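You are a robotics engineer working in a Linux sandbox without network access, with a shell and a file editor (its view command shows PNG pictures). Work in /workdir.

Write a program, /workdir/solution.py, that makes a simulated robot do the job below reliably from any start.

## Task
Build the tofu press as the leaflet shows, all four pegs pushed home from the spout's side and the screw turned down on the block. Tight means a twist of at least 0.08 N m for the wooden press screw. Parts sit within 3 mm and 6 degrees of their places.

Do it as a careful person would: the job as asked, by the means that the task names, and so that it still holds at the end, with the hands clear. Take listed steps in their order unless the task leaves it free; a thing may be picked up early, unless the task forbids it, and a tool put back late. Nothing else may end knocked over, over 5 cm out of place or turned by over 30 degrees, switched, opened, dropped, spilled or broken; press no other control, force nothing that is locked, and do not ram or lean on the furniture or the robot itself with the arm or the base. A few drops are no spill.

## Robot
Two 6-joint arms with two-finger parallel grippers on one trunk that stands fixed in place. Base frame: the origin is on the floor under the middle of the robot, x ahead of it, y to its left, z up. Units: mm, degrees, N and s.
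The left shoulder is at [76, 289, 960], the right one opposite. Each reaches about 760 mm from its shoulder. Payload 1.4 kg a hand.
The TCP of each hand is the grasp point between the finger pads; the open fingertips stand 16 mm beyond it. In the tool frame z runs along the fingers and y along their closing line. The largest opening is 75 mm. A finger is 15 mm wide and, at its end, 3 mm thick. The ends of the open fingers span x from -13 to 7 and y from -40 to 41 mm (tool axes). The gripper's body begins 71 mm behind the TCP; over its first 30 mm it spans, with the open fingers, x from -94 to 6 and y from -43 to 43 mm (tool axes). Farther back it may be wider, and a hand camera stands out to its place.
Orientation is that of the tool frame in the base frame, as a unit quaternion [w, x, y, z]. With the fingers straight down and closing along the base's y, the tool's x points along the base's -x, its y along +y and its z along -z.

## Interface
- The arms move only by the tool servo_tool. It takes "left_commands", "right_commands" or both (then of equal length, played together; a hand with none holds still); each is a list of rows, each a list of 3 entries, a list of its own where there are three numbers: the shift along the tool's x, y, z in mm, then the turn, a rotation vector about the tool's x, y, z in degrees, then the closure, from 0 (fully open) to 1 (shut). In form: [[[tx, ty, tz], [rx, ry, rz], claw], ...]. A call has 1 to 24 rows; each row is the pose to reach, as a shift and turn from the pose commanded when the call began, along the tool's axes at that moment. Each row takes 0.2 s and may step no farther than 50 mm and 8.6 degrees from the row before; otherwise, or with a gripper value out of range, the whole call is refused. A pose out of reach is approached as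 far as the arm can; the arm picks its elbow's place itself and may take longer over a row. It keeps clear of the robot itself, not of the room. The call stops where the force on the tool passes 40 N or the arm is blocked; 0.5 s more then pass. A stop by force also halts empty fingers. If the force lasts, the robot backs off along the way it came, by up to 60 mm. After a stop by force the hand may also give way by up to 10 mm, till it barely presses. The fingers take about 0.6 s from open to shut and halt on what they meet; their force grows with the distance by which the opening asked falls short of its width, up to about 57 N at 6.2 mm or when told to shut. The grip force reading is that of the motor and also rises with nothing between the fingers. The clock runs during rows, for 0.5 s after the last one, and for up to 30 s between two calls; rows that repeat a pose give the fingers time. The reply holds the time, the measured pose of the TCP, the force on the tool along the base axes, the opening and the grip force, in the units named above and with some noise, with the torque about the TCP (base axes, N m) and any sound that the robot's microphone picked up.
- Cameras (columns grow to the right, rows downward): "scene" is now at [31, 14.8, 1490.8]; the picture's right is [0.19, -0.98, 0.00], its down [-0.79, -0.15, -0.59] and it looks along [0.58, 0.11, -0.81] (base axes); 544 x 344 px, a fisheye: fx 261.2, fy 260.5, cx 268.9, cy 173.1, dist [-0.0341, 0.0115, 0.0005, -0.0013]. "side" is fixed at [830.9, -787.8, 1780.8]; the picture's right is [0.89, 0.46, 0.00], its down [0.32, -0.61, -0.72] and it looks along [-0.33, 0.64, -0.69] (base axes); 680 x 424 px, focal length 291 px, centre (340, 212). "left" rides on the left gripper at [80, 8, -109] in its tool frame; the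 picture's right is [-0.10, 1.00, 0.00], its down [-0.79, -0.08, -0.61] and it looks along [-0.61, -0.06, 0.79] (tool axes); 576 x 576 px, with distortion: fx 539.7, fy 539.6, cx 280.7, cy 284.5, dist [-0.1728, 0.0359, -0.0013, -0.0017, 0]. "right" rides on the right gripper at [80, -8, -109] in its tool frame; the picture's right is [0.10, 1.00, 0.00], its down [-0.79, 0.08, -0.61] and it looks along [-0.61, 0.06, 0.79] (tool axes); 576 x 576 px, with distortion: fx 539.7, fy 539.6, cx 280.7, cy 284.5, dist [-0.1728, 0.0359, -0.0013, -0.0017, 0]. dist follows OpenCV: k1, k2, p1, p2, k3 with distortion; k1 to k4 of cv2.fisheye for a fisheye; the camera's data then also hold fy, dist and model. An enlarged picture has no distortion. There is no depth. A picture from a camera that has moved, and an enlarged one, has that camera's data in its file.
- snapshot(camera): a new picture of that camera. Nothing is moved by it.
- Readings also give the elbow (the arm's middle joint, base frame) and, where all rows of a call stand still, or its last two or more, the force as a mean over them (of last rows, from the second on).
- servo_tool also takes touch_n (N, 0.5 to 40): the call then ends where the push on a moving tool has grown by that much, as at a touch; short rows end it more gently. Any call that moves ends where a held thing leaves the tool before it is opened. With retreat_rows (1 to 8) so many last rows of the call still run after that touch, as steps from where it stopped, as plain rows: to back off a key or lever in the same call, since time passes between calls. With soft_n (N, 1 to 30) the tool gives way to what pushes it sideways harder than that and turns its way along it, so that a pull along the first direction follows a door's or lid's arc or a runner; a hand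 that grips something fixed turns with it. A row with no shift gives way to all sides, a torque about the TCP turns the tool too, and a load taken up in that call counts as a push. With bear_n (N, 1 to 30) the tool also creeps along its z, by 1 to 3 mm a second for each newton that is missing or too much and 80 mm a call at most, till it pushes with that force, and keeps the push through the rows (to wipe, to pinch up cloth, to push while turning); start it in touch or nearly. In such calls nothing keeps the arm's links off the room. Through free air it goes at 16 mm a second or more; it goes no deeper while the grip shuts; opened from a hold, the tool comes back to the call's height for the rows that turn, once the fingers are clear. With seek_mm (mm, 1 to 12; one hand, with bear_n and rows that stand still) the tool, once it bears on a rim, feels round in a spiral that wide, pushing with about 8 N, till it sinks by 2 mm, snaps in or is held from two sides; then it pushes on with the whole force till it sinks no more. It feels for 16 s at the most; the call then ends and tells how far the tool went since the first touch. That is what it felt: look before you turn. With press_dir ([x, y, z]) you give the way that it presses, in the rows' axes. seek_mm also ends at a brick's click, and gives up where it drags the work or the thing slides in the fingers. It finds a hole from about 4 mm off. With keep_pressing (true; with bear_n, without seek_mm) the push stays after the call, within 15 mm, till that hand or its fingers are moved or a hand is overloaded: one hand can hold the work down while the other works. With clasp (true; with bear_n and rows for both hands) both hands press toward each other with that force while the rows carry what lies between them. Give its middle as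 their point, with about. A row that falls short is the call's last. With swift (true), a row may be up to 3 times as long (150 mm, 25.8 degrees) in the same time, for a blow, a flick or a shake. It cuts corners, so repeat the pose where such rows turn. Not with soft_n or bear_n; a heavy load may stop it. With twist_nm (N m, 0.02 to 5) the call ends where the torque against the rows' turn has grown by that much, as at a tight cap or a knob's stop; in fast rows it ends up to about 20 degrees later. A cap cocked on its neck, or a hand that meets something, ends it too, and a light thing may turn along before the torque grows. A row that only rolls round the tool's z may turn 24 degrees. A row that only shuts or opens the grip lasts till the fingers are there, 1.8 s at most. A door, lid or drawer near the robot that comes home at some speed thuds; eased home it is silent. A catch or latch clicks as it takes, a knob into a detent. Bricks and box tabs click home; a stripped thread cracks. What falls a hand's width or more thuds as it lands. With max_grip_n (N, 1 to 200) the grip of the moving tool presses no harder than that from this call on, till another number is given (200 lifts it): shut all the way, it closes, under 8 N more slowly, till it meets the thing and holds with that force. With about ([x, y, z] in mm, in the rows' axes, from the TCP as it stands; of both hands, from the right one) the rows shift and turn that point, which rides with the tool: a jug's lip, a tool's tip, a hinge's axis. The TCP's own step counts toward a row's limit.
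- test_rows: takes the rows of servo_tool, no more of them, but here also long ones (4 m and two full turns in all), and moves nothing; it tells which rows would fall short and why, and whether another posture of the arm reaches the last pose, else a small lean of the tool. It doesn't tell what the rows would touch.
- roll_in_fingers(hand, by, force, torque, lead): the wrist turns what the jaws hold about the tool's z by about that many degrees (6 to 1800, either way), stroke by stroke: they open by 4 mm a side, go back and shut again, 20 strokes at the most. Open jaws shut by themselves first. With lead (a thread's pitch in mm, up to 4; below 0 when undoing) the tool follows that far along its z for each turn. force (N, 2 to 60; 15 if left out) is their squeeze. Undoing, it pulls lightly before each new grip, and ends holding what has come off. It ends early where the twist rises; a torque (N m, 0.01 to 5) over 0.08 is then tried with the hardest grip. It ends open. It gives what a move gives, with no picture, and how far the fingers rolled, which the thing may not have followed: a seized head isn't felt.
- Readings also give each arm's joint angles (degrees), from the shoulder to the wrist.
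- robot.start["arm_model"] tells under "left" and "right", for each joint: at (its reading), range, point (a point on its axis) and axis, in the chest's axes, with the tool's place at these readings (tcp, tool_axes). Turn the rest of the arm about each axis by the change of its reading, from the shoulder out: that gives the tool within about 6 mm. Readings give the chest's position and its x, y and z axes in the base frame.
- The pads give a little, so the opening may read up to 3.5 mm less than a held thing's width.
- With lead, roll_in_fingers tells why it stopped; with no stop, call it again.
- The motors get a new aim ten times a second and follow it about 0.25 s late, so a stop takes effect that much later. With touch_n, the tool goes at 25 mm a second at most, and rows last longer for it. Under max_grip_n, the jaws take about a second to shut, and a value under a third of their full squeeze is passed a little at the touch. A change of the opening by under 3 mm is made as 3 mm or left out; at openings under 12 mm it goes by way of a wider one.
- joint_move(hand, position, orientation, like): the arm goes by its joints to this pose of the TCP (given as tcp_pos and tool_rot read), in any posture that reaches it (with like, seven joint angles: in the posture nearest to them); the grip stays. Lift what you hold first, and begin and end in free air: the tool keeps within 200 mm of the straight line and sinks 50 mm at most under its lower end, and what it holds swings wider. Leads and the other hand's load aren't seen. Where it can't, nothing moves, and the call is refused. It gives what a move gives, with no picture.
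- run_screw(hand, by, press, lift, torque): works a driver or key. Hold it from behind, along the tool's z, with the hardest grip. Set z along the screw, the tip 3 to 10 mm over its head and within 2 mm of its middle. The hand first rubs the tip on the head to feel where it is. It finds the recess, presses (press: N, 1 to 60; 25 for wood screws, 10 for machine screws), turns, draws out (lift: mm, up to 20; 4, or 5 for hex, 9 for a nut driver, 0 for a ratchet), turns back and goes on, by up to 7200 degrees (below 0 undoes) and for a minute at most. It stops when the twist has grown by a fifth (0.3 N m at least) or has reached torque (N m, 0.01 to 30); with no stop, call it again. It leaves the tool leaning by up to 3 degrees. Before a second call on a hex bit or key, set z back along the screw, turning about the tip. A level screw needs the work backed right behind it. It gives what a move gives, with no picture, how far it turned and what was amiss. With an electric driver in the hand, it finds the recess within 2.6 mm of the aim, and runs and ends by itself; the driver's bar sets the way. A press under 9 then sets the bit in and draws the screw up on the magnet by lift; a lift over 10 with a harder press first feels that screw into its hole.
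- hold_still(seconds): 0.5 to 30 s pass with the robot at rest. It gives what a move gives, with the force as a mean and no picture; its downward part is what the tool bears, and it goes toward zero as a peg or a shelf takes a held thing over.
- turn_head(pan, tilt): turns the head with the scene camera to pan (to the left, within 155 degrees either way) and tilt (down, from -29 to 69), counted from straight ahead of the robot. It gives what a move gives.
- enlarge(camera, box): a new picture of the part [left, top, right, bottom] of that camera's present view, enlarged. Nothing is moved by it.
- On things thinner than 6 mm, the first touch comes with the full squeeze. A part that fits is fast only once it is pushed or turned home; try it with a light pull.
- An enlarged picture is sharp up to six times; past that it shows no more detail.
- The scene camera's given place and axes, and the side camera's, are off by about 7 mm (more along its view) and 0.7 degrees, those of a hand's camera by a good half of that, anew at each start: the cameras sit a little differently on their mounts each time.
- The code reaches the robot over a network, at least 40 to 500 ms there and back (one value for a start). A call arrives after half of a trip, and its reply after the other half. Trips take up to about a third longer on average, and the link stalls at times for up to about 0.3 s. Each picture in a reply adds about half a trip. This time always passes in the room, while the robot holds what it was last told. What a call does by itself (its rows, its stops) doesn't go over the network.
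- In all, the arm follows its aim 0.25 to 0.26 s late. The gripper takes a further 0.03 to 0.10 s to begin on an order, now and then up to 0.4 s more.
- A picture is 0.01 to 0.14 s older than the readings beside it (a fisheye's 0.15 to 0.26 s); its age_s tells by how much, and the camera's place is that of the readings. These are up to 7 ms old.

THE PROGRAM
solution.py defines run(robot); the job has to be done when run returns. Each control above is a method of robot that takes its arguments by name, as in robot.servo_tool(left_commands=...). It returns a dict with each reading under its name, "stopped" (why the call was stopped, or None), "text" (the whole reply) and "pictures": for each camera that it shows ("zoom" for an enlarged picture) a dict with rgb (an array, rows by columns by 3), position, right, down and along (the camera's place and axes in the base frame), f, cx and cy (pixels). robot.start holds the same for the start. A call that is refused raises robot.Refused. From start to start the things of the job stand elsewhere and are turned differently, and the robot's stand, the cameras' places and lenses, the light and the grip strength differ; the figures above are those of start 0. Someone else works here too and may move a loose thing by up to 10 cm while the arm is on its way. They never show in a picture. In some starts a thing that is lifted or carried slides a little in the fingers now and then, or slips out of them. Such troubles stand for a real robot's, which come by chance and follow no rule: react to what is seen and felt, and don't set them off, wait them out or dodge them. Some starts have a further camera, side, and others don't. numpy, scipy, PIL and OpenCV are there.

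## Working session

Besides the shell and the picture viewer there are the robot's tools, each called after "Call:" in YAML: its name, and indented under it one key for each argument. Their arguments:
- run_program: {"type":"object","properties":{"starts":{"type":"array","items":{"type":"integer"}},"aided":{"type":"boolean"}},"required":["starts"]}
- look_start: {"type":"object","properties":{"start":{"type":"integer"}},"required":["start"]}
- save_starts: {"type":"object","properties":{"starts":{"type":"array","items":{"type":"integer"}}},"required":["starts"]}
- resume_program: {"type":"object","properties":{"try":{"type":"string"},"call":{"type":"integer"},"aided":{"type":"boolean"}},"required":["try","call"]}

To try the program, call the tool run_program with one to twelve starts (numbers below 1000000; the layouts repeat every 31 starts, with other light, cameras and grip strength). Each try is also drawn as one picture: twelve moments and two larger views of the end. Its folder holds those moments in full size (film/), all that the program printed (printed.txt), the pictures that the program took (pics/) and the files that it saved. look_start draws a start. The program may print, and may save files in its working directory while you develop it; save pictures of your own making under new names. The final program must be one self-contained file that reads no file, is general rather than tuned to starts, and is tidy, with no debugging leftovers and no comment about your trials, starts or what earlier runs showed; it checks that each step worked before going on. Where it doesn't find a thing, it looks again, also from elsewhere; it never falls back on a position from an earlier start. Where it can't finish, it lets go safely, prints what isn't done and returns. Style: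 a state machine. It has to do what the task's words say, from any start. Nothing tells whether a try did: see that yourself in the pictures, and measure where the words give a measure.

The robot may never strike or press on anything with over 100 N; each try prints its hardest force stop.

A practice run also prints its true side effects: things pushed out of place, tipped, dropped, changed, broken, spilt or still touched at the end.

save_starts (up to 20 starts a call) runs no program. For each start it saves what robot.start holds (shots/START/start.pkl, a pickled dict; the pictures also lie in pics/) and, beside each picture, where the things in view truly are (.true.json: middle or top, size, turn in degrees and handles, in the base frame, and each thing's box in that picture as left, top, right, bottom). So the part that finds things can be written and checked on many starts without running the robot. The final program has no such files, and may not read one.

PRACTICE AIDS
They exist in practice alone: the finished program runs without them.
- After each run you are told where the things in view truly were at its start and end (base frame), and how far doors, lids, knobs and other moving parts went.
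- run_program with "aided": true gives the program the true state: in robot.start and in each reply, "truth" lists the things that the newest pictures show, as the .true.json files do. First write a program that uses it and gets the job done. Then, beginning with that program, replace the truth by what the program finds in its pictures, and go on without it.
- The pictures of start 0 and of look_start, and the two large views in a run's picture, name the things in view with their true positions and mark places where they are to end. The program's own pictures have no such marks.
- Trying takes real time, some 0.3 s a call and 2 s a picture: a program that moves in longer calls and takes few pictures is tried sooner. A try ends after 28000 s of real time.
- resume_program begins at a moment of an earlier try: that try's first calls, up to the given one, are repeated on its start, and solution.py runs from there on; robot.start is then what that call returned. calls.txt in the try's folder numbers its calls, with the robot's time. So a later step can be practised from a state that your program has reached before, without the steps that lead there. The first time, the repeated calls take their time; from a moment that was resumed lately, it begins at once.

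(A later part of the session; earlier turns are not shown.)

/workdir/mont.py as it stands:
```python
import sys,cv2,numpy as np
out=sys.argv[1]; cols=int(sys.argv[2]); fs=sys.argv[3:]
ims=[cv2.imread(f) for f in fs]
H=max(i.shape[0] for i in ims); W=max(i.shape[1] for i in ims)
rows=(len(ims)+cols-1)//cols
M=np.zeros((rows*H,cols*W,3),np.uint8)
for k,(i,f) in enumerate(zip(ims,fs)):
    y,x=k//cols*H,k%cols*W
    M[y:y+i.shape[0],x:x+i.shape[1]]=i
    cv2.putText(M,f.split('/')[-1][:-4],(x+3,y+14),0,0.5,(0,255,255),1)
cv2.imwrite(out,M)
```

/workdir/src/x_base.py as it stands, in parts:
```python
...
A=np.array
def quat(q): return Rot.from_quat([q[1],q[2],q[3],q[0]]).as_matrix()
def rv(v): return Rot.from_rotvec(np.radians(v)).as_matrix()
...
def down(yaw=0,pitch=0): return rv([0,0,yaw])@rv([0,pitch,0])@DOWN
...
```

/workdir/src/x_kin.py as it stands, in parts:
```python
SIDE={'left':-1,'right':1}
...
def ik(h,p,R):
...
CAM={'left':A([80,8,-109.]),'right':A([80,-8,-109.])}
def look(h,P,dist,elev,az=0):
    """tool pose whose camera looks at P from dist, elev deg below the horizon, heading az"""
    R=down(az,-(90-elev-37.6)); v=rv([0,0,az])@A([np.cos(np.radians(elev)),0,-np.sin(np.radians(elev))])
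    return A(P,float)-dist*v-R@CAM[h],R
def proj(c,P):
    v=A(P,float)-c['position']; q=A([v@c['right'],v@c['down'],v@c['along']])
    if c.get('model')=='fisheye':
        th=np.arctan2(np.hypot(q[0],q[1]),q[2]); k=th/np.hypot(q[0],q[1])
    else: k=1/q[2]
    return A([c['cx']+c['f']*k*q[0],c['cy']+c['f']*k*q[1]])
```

View /workdir/pics/m.png

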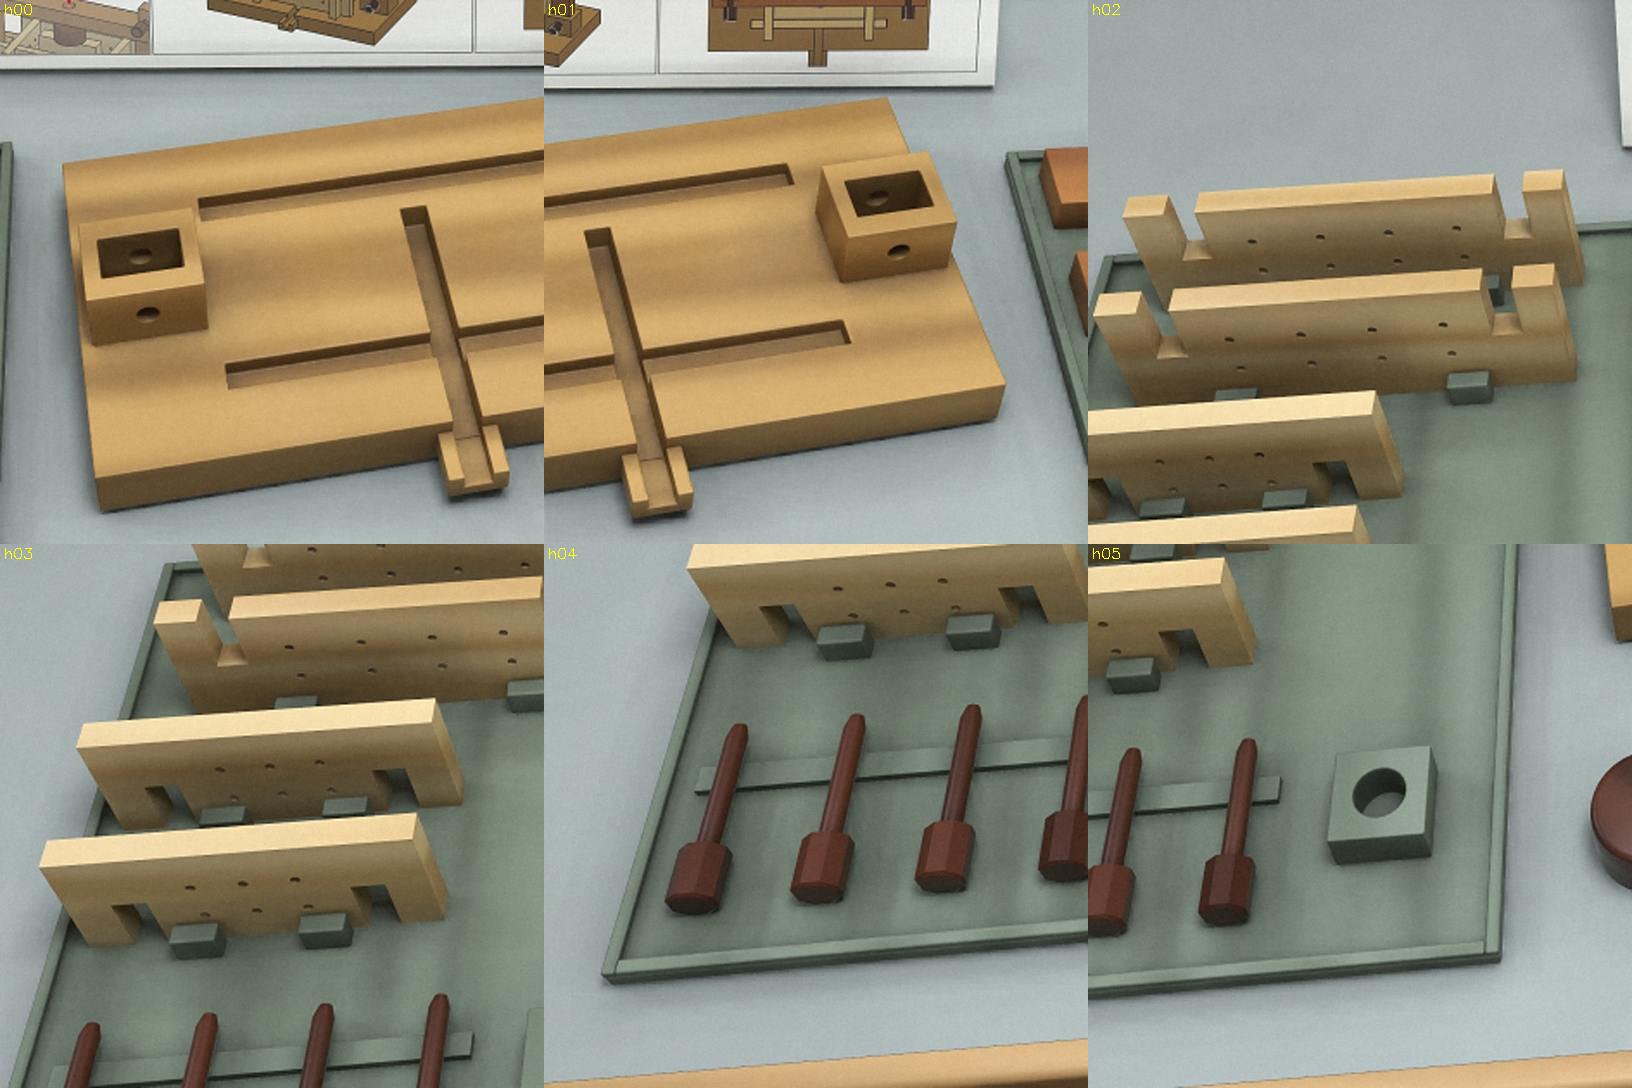

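View /workdir/pics/m2.png

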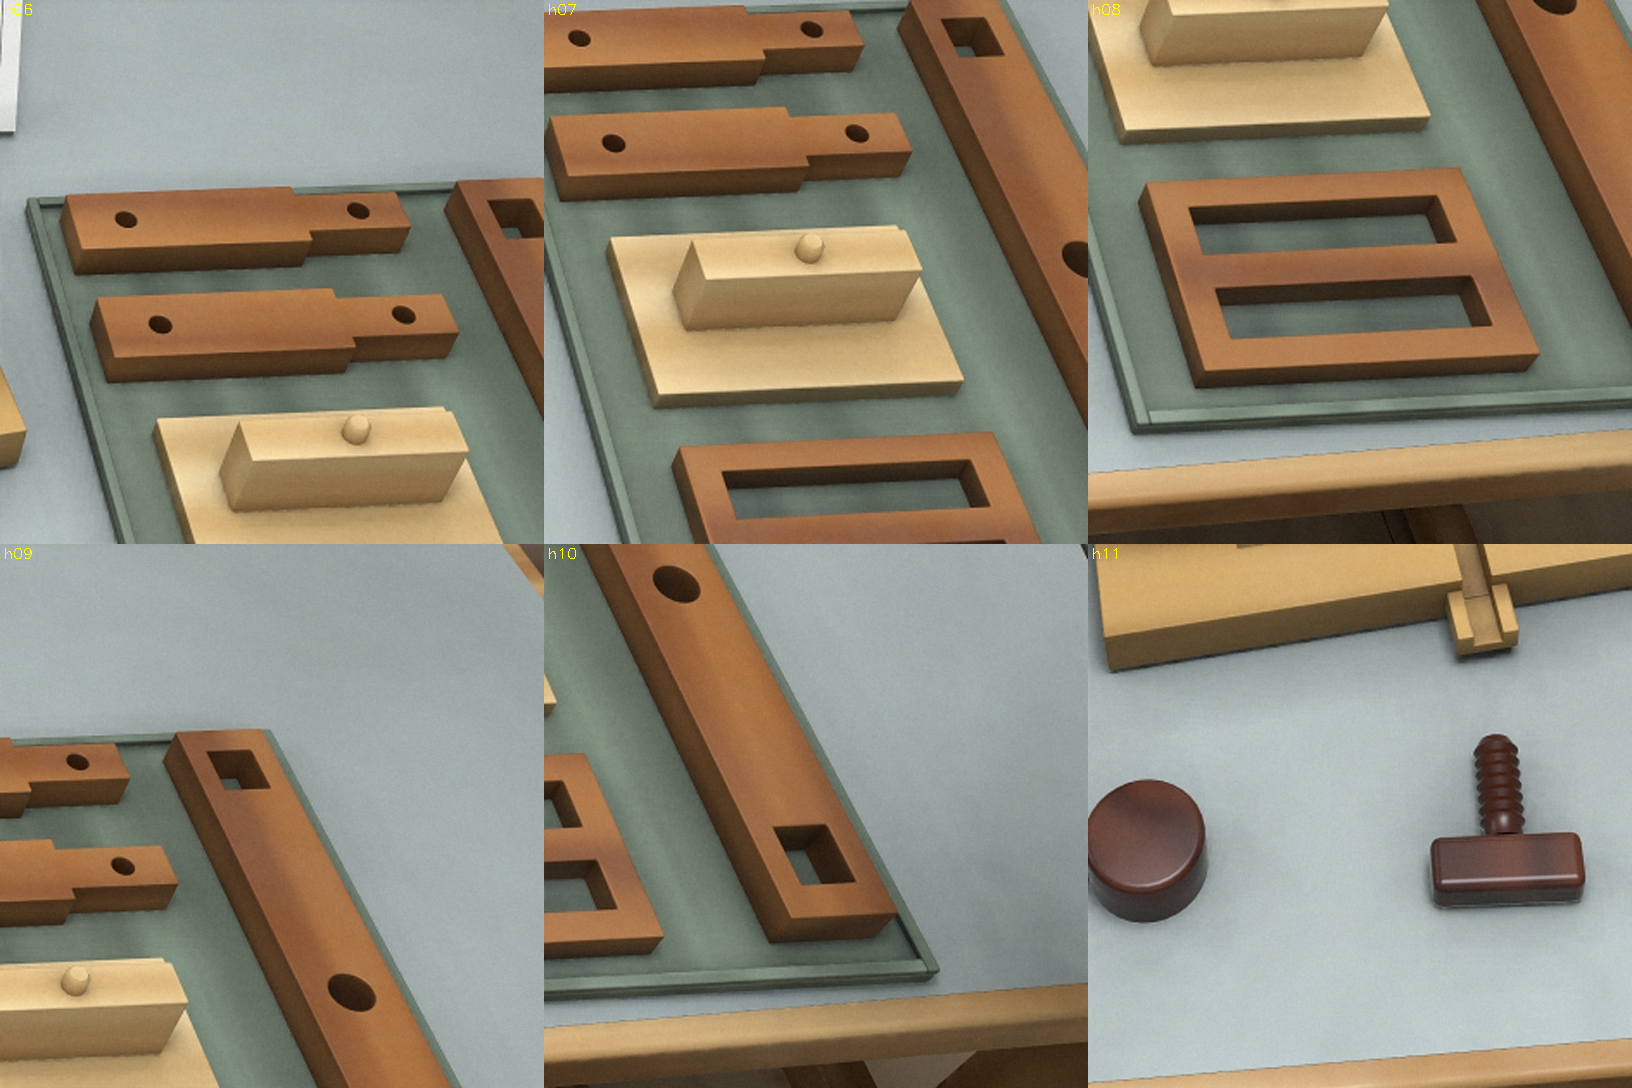

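View /workdir/pics/m3.png

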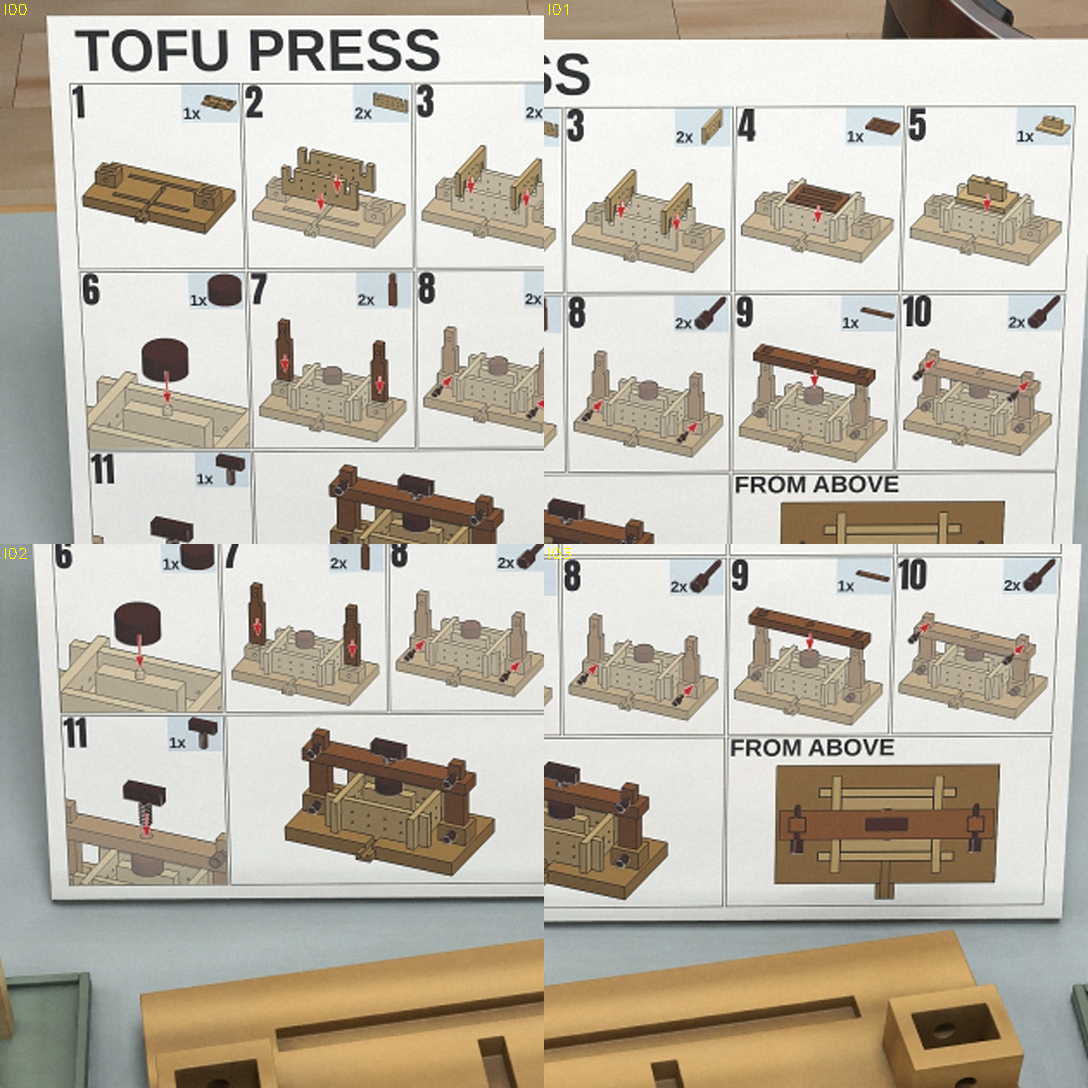

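```bash
cd /workdir/runs/004_start0; python3 /workdir/mont.py /workdir/pics/m.png 3 a?.png b?.png; cd ../004_start4;  python3 /workdir/mont.py /workdir/pics/m2.png 3 g0[0-2].png f0.png f2.png f3.png
```

```text
(no output)
```

View /workdir/pics/m.png

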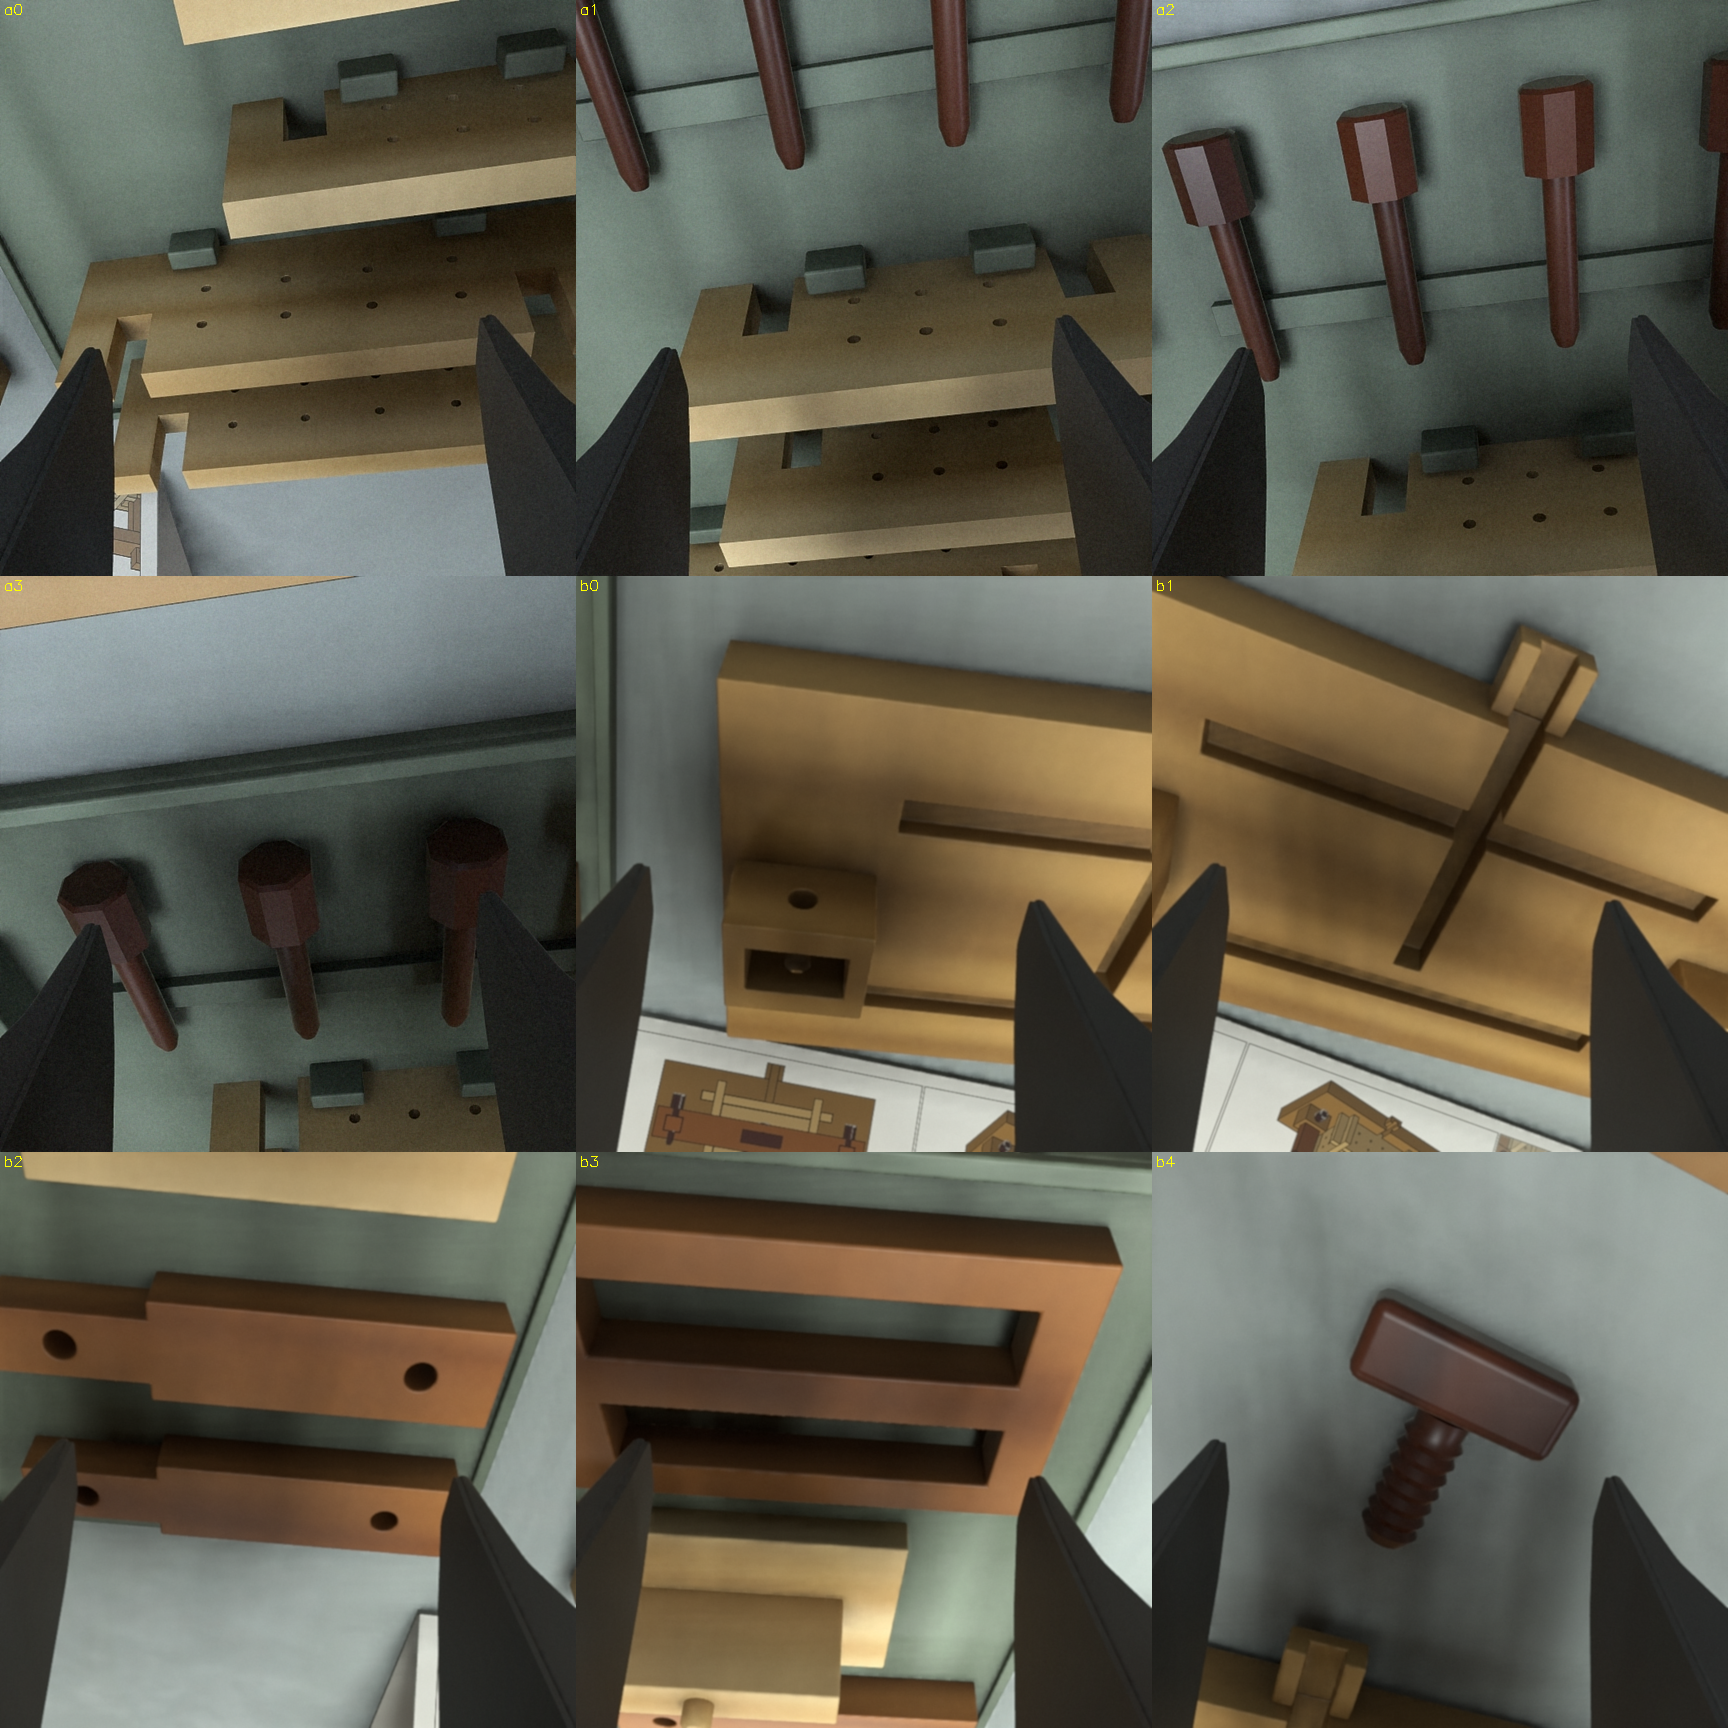

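View /workdir/pics/m2.png

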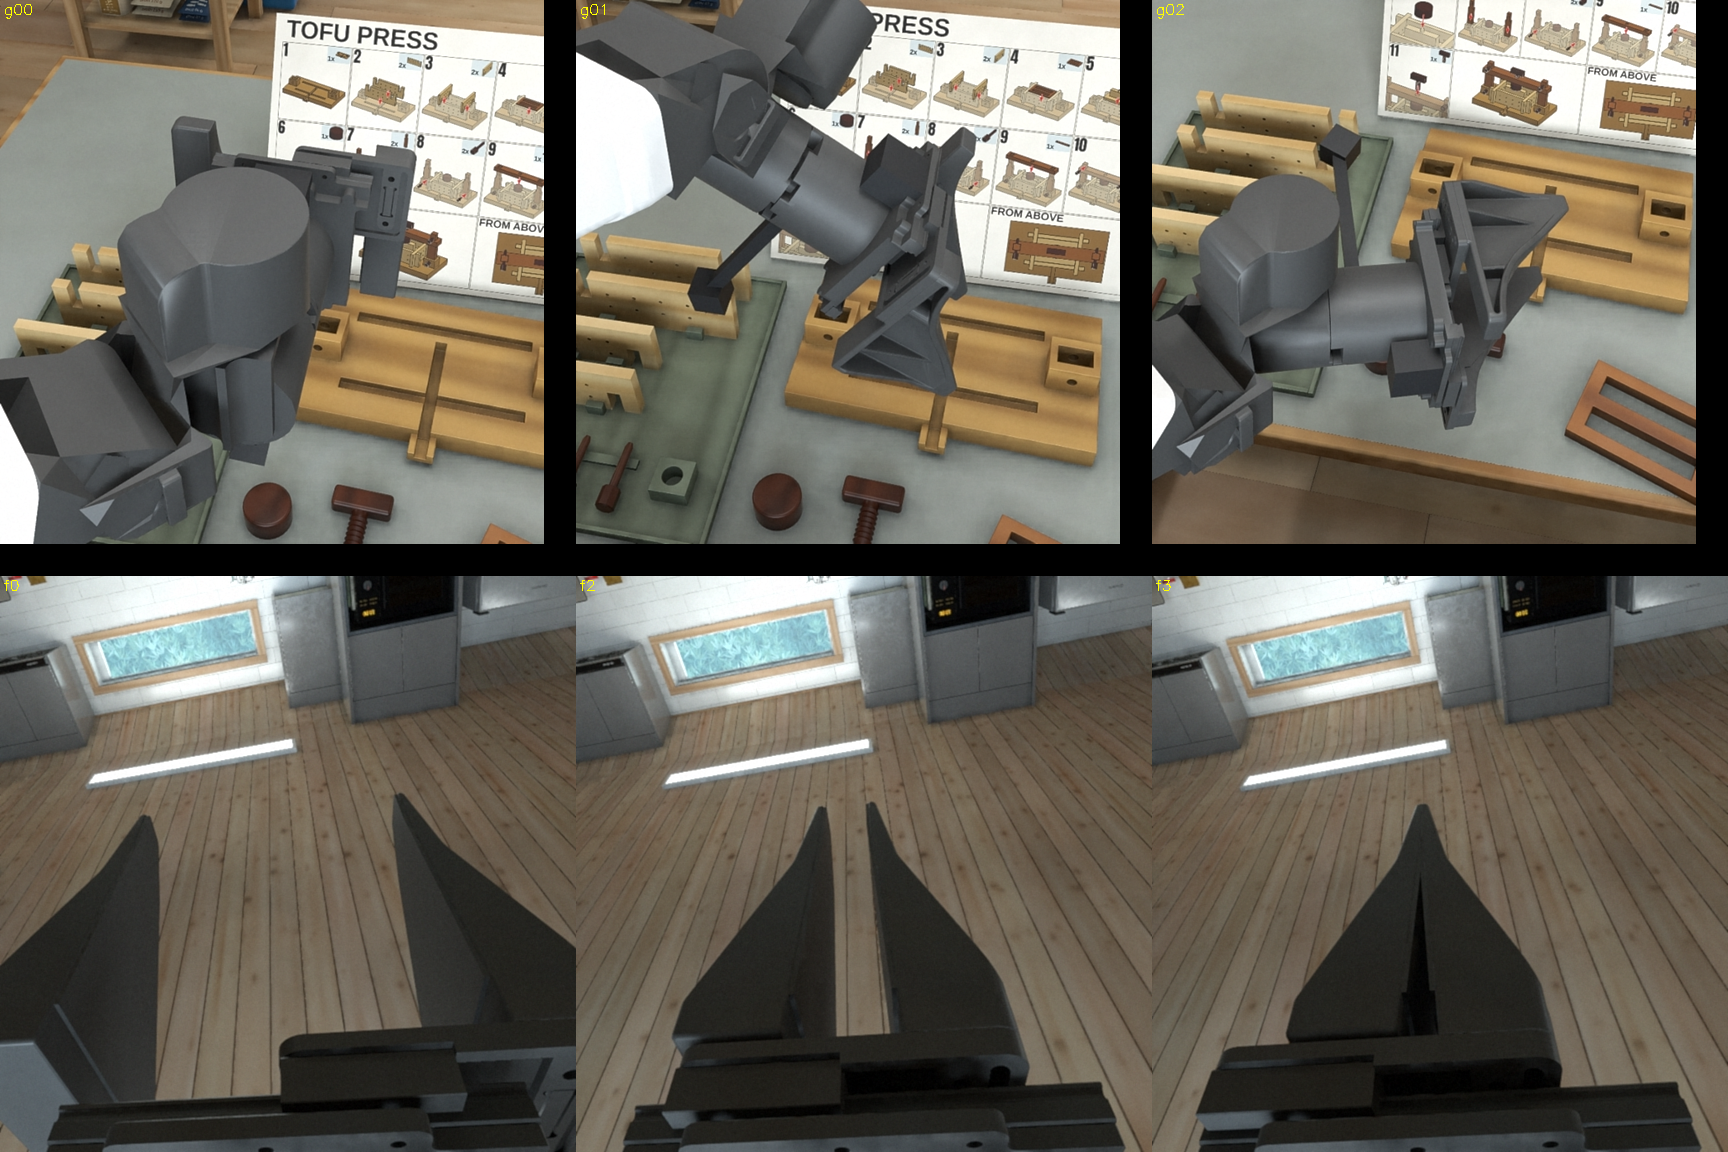

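```bash
cd /workdir/runs; ls -l --time-style=full-iso 004_start0 004_start4 | awk '{print $7,$9}' | sed -n '1,60p' | paste - - - -; ps aux | head -20; python3 -c "import numba" ; which gcc cc; python3 -c "import mujoco"; lscpu | grep -E "Model name|Flags" | cut -c1-200
```

```text
 	 	17:18:57.032428579 a0.pkl	17:20:23.284403250 a0.png
17:19:01.837098472 a1.pkl	17:20:23.308403249 a1.png	17:19:05.669262718 a2.pkl	17:20:23.328403248 a2.png
17:19:10.124105331 a3.pkl	17:20:23.348403247 a3.png	17:19:24.244348794 b0.pkl	17:20:23.372403246 b0.png
17:19:29.313854647 b1.pkl	17:20:23.392403245 b1.png	17:19:36.092362056 b2.pkl	17:20:23.416403244 b2.png
17:19:41.481235904 b3.pkl	17:20:23.440403243 b3.png	17:19:48.861462551 b4.pkl	17:20:23.464403242 b4.png
00:00:00.000000000 calls.txt	17:20:04.036404114 film	00:00:00.000000000 film.png	17:18:14.820321324 h00.pkl
17:20:23.484403241 h00.png	17:18:17.425883893 h01.pkl	17:20:23.508403240 h01.png	17:18:19.597848391 h02.pkl
17:20:23.532403239 h02.png	17:18:21.813175923 h03.pkl	17:20:23.552403238 h03.png	17:18:23.985758044 h04.pkl
17:20:23.572403237 h04.png	17:18:26.192566564 h05.pkl	17:20:23.588403236 h05.png	17:18:28.221929387 h06.pkl
17:20:23.604403236 h06.png	17:18:30.247306893 h07.pkl	17:20:23.620403235 h07.png	17:18:32.316408233 h08.pkl
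17:20:23.640403234 h08.png	17:18:34.268313868 h09.pkl	17:20:23.656403233 h09.png	17:18:36.462874241 h10.pkl
17:20:23.676403232 h10.png	17:18:39.158608881 h11.pkl	17:20:23.692403232 h11.png	17:18:41.761651440 l00.pkl
17:20:23.708403231 l00.png	17:18:43.676759025 l01.pkl	17:20:23.724403230 l01.png	17:18:45.423219948 l02.pkl
17:20:23.744403229 l02.png	17:18:47.434042038 l03.pkl	17:20:23.760403229 l03.png	17:19:48.841861021 pics
17:19:48.861462551 printed.txt	17:17:54.864912809 solution.py	 	 
USER       PID %CPU %MEM    VSZ   RSS TTY      STAT START   TIME COMMAND
root         1  0.3  0.3  64964 12784 ?        S<Ll 16:54   0:05 /process_api --firecracker-init --addr 0.0.0.0:2024 --max-ws-buffer-size 32768 --block-local-connections --log-vsock-port 5002 --control-vsock-port 5001 --listen-vsock-port 2024 --tcp-readiness-only --auth-required
root         2  0.0  0.0      0     0 ?        S    16:54   0:00 [kthreadd]
root         3  0.0  0.0      0     0 ?        S    16:54   0:00 [pool_workqueue_release]
root         4  0.0  0.0      0     0 ?        I<   16:54   0:00 [kworker/R-rcu_gp]
root         5  0.0  0.0      0     0 ?        I<   16:54   0:00 [kworker/R-sync_wq]
root         6  0.0  0.0      0     0 ?        I<   16:54   0:00 [kworker/R-kvfree_rcu_reclaim]
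root         7  0.0  0.0      0     0 ?        I<   16:54   0:00 [kworker/R-slub_flushwq]
root         8  0.0  0.0      0     0 ?        I<   16:54   0:00 [kworker/R-netns]
root        10  0.0  0.0      0     0 ?        I<   16:54   0:00 [kworker/0:0H-kblockd]
root        13  0.0  0.0      0     0 ?        I<   16:54   0:00 [kworker/R-mm_percpu_wq]
root        14  0.0  0.0      0     0 ?        S    16:54   0:00 [ksoftirqd/0]
root        15  0.0  0.0      0     0 ?        I    16:54   0:00 [rcu_preempt]
root        16  0.0  0.0      0     0 ?        S    16:54   0:00 [rcu_exp_par_gp_kthread_worker/0]
root        17  0.0  0.0      0     0 ?        S    16:54   0:00 [rcu_exp_gp_kthread_worker]
root        18  0.0  0.0      0     0 ?        S    16:54   0:00 [migration/0]
root        19  0.0  0.0      0     0 ?        I<   16:54   0:00 [kworker/R-vmap_drain]
root        20  0.0  0.0      0     0 ?        I<   16:54   0:00 [kworker/R-vmap_drain_helpers]
root        21  0.0  0.0      0     0 ?        S    16:54   0:00 [cpuhp/0]
root        22  0.0  0.0      0     0 ?        S    16:54   0:00 [cpuhp/1]Traceback (most recent call last):
  File "<string>", line 1, in <module>
    import numba
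ModuleNotFoundError: No module named 'numba'
which: no gcc in (/usr/local/sbin:/usr/local/bin:/usr/sbin:/usr/bin:/sbin:/bin)
which: no cc in (/usr/local/sbin:/usr/local/bin:/usr/sbin:/usr/bin:/sbin:/bin)
bash: lscpu: command not found
```

```bash
cd /workdir/runs; ls -l --time-style=full-iso 004_start4 | grep -v png | awk '{print $7,$9}'; pip list 2>/dev/null
```

```text
 
00:00:00.000000000 calls.txt
17:19:08.244661629 f0.pkl
17:19:15.207338095 f1.pkl
17:19:23.343483217 f2.pkl
17:19:29.403421554 f3.pkl
17:19:46.024404923 film
17:18:18.438506261 g00.pkl
17:18:30.261131183 g01.pkl
17:18:42.403571432 g02.pkl
17:18:51.277862644 g03.pkl
17:19:29.376154744 pics
17:19:29.403421554 printed.txt
17:17:59.611300234 solution.py
```

```bash
cd /workdir; df -h . | tail -1; cat > src/x_log.py <<'E'
class Logged:
    def __init__(s,robot):
        s._r=robot; s.Refused=robot.Refused; s.start=robot.start; s._f=open('log.pkl','wb'); s._put('start',{},robot.start,0)
    def _put(s,name,kw,r,dt):
        d={k:v for k,v in r.items() if k!='pictures'}
        d['pictures']={k:dict({a:b for a,b in c.items() if a!='rgb'},jpg=cv2.imencode('.jpg',c['rgb'],[cv2.IMWRITE_JPEG_QUALITY,97,cv2.IMWRITE_JPEG_SAMPLING_FACTOR,cv2.IMWRITE_JPEG_SAMPLING_FACTOR_444])[1]) for k,c in r.get('pictures',{}).items()}
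        pickle.dump((name,kw,d,dt),s._f); s._f.flush()
    def note(s,name,**kw): pickle.dump((name,kw,{},0),s._f); s._f.flush()
    def __getattr__(s,name):
        def call(**kw):
            t=time.time(); r=getattr(s._r,name)(**kw); s._put(name,kw,r,time.time()-t); return r
        return call
E
cat > src/e3.py <<'E'
class Y:
    def __init__(s,robot):
        s.r=robot; s.last=robot.start; s.claw={'left':0,'right':0}
        s.cmd={h:s.pose(h) for h in SIDE}
    def pose(s,h): return A(s.last[h+'_tcp_pos'],float),quat(s.last[h+'_tool_rot'])
    def path(s,paths,**kw):
        n=max(len(p) for p in paths.values()); args={}
        for h,P in paths.items():
            p0,R0=s.cmd[h]; P=P+[P[-1]]*(n-len(P))
            args[h+'_commands']=[[(R0.T@(p-p0)).tolist(),np.degrees(Rot.from_matrix(R0.T@R).as_rotvec()).tolist(),s.claw[h]] for p,R in P]
        s.last=s.r.servo_tool(**args,**kw)
        for h,P in paths.items():
            s.cmd[h]=P[-1] if not s.last['stopped'] else s.pose(h)
        s.r.note('cmd',cmd=dict(s.cmd))
        if s.last['stopped']: print(s.last['stopped'])
    def line(s,h,p,R,step=45):
        p0,R0=s.cmd[h]; w=np.degrees(Rot.from_matrix(R0.T@R).as_rotvec()); p=A(p,float)
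        n=int(max(np.linalg.norm(p-p0)/step,np.linalg.norm(w)/8.4,1)+0.999)
        return [(p0+(p-p0)*(i+1)/n,R0@rv(w*(i+1)/n)) for i in range(n)]
    def go(s,**t):
        s.path({h:s.line(h,*v) for h,v in t.items()})
def run(robot):
    robot=Logged(robot); x=Y(robot); T=time.time(); rng=np.random.default_rng(int(robot.start['left_tcp_pos'][0]*10))
    park={'left':([250,500,1000],down(10)),'right':([250,-500,1000],down(-10))}
    x.go(**park)
    robot.turn_head(pan=0,tilt=52)
    r=robot.snapshot(camera='scene'); c=r['pictures']['scene']
    B=A([t['centre'] for t in r['truth'] if 'base' in t['name']][0])
    robot.enlarge(camera='scene',box=[100,90,440,260])
    for P,h in [(B+[-60,0,-20],62),(B+[-40,340,-20],62),(B+[-60,-340,-20],62)]:
        u=proj(c,P); robot.enlarge(camera='scene',box=[int(u[0]-h),int(u[1]-h),int(u[0]+h),int(u[1]+h)])
    def shot(h): robot.enlarge(camera=h,box=[0,0,576,576])
    def rand_view(h,P,zmin):
        for k in range(3000):
            az=np.degrees(np.arctan2(P[1]+300*SIDE[h],P[0]-60))+rng.uniform(-50,50)
            p,R=look(h,P+rng.normal(size=3)*[20,30,0],rng.uniform(230,330),rng.uniform(25,65),az)
            ax=P-(p+R@CAM[h]); ax/=np.linalg.norm(ax); Q=rv(ax*rng.uniform(-50,50))
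            p,R=P+Q@(p-P),Q@R
            p=p+R@A([-25,0,0])
            if p[2]>zmin and (p+R@CAM[h])[2]>zmin and p[0]<B[0]+40 and ik(h,p,R)[1]>8: return p,R
    for h,o in [('left','right'),('right','left')]:
        s=SIDE[h]
        for k in range(7):
            v=rand_view(h,B+[0,-s*90,-10],850)
            if v is None: continue
            x.go(**{h:v}); shot(h)
        p,R=x.cmd[h]
        for d in [[0,0,3],[0,0,6],[0,0,12],[0,0,6],[0,0,0],[4,0,0],[8,0,0],[0,0,0],[0,4,0],[0,8,0],[0,0,0]]:
            x.go(**{h:(p+d,R)})
            if d in([0,0,12],[0,0,0],[8,0,0],[0,8,0]): shot(h)
        for k in range(2):
            x.path({h:[(p+A([1,1,1])*a*(1 if k else -1),R) for a in [6,-5,4,-3,2,-1,0]]}); shot(h)
        for k in range(3):
            v=rand_view(h,B+[-20,-s*330,-10],870)
            if v is None: continue
            x.go(**{h:v}); shot(h)
        x.claw[h]=0.8; x.go(**{h:x.cmd[h]}); x.go(**{h:x.cmd[h]}); shot(h); x.claw[h]=0
        x.go(**{h:(x.cmd[h][0]+[0,0,40],x.cmd[h][1])})
        x.go(**{h:park[h]})
    if abs(robot.start['left_tcp_pos'][0]-261.9)<1:
        for roll in [0,90,-90,45]:
            p=A([400,130,1200.]); ray=p-[31,15,1490]; ray/=np.linalg.norm(ray); y=np.cross([0,0,1],ray); y/=np.linalg.norm(y)
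            R=np.c_[ray,y,np.cross(ray,y)]@rv([0,0,roll]); print(ik('left',p,R))
            x.go(left=([330,250,1150],down(0,-70))) if roll==0 else None
            x.go(left=(p,R))
            p,R=x.pose('left'); u=proj(c,p+R@[-30,0,-35]); h=50
            robot.enlarge(camera='scene',box=[int(u[0]-h),int(max(0,u[1]-h)),int(u[0]+h),int(max(0,u[1]-h))+2*h])
    print('total real',time.time()-T)
E
cat src/x_base.py src/x_kin.py src/x_log.py src/e3.py > solution.py
```

```text
/dev/vda        252G  1.6G   80G   2% /
```

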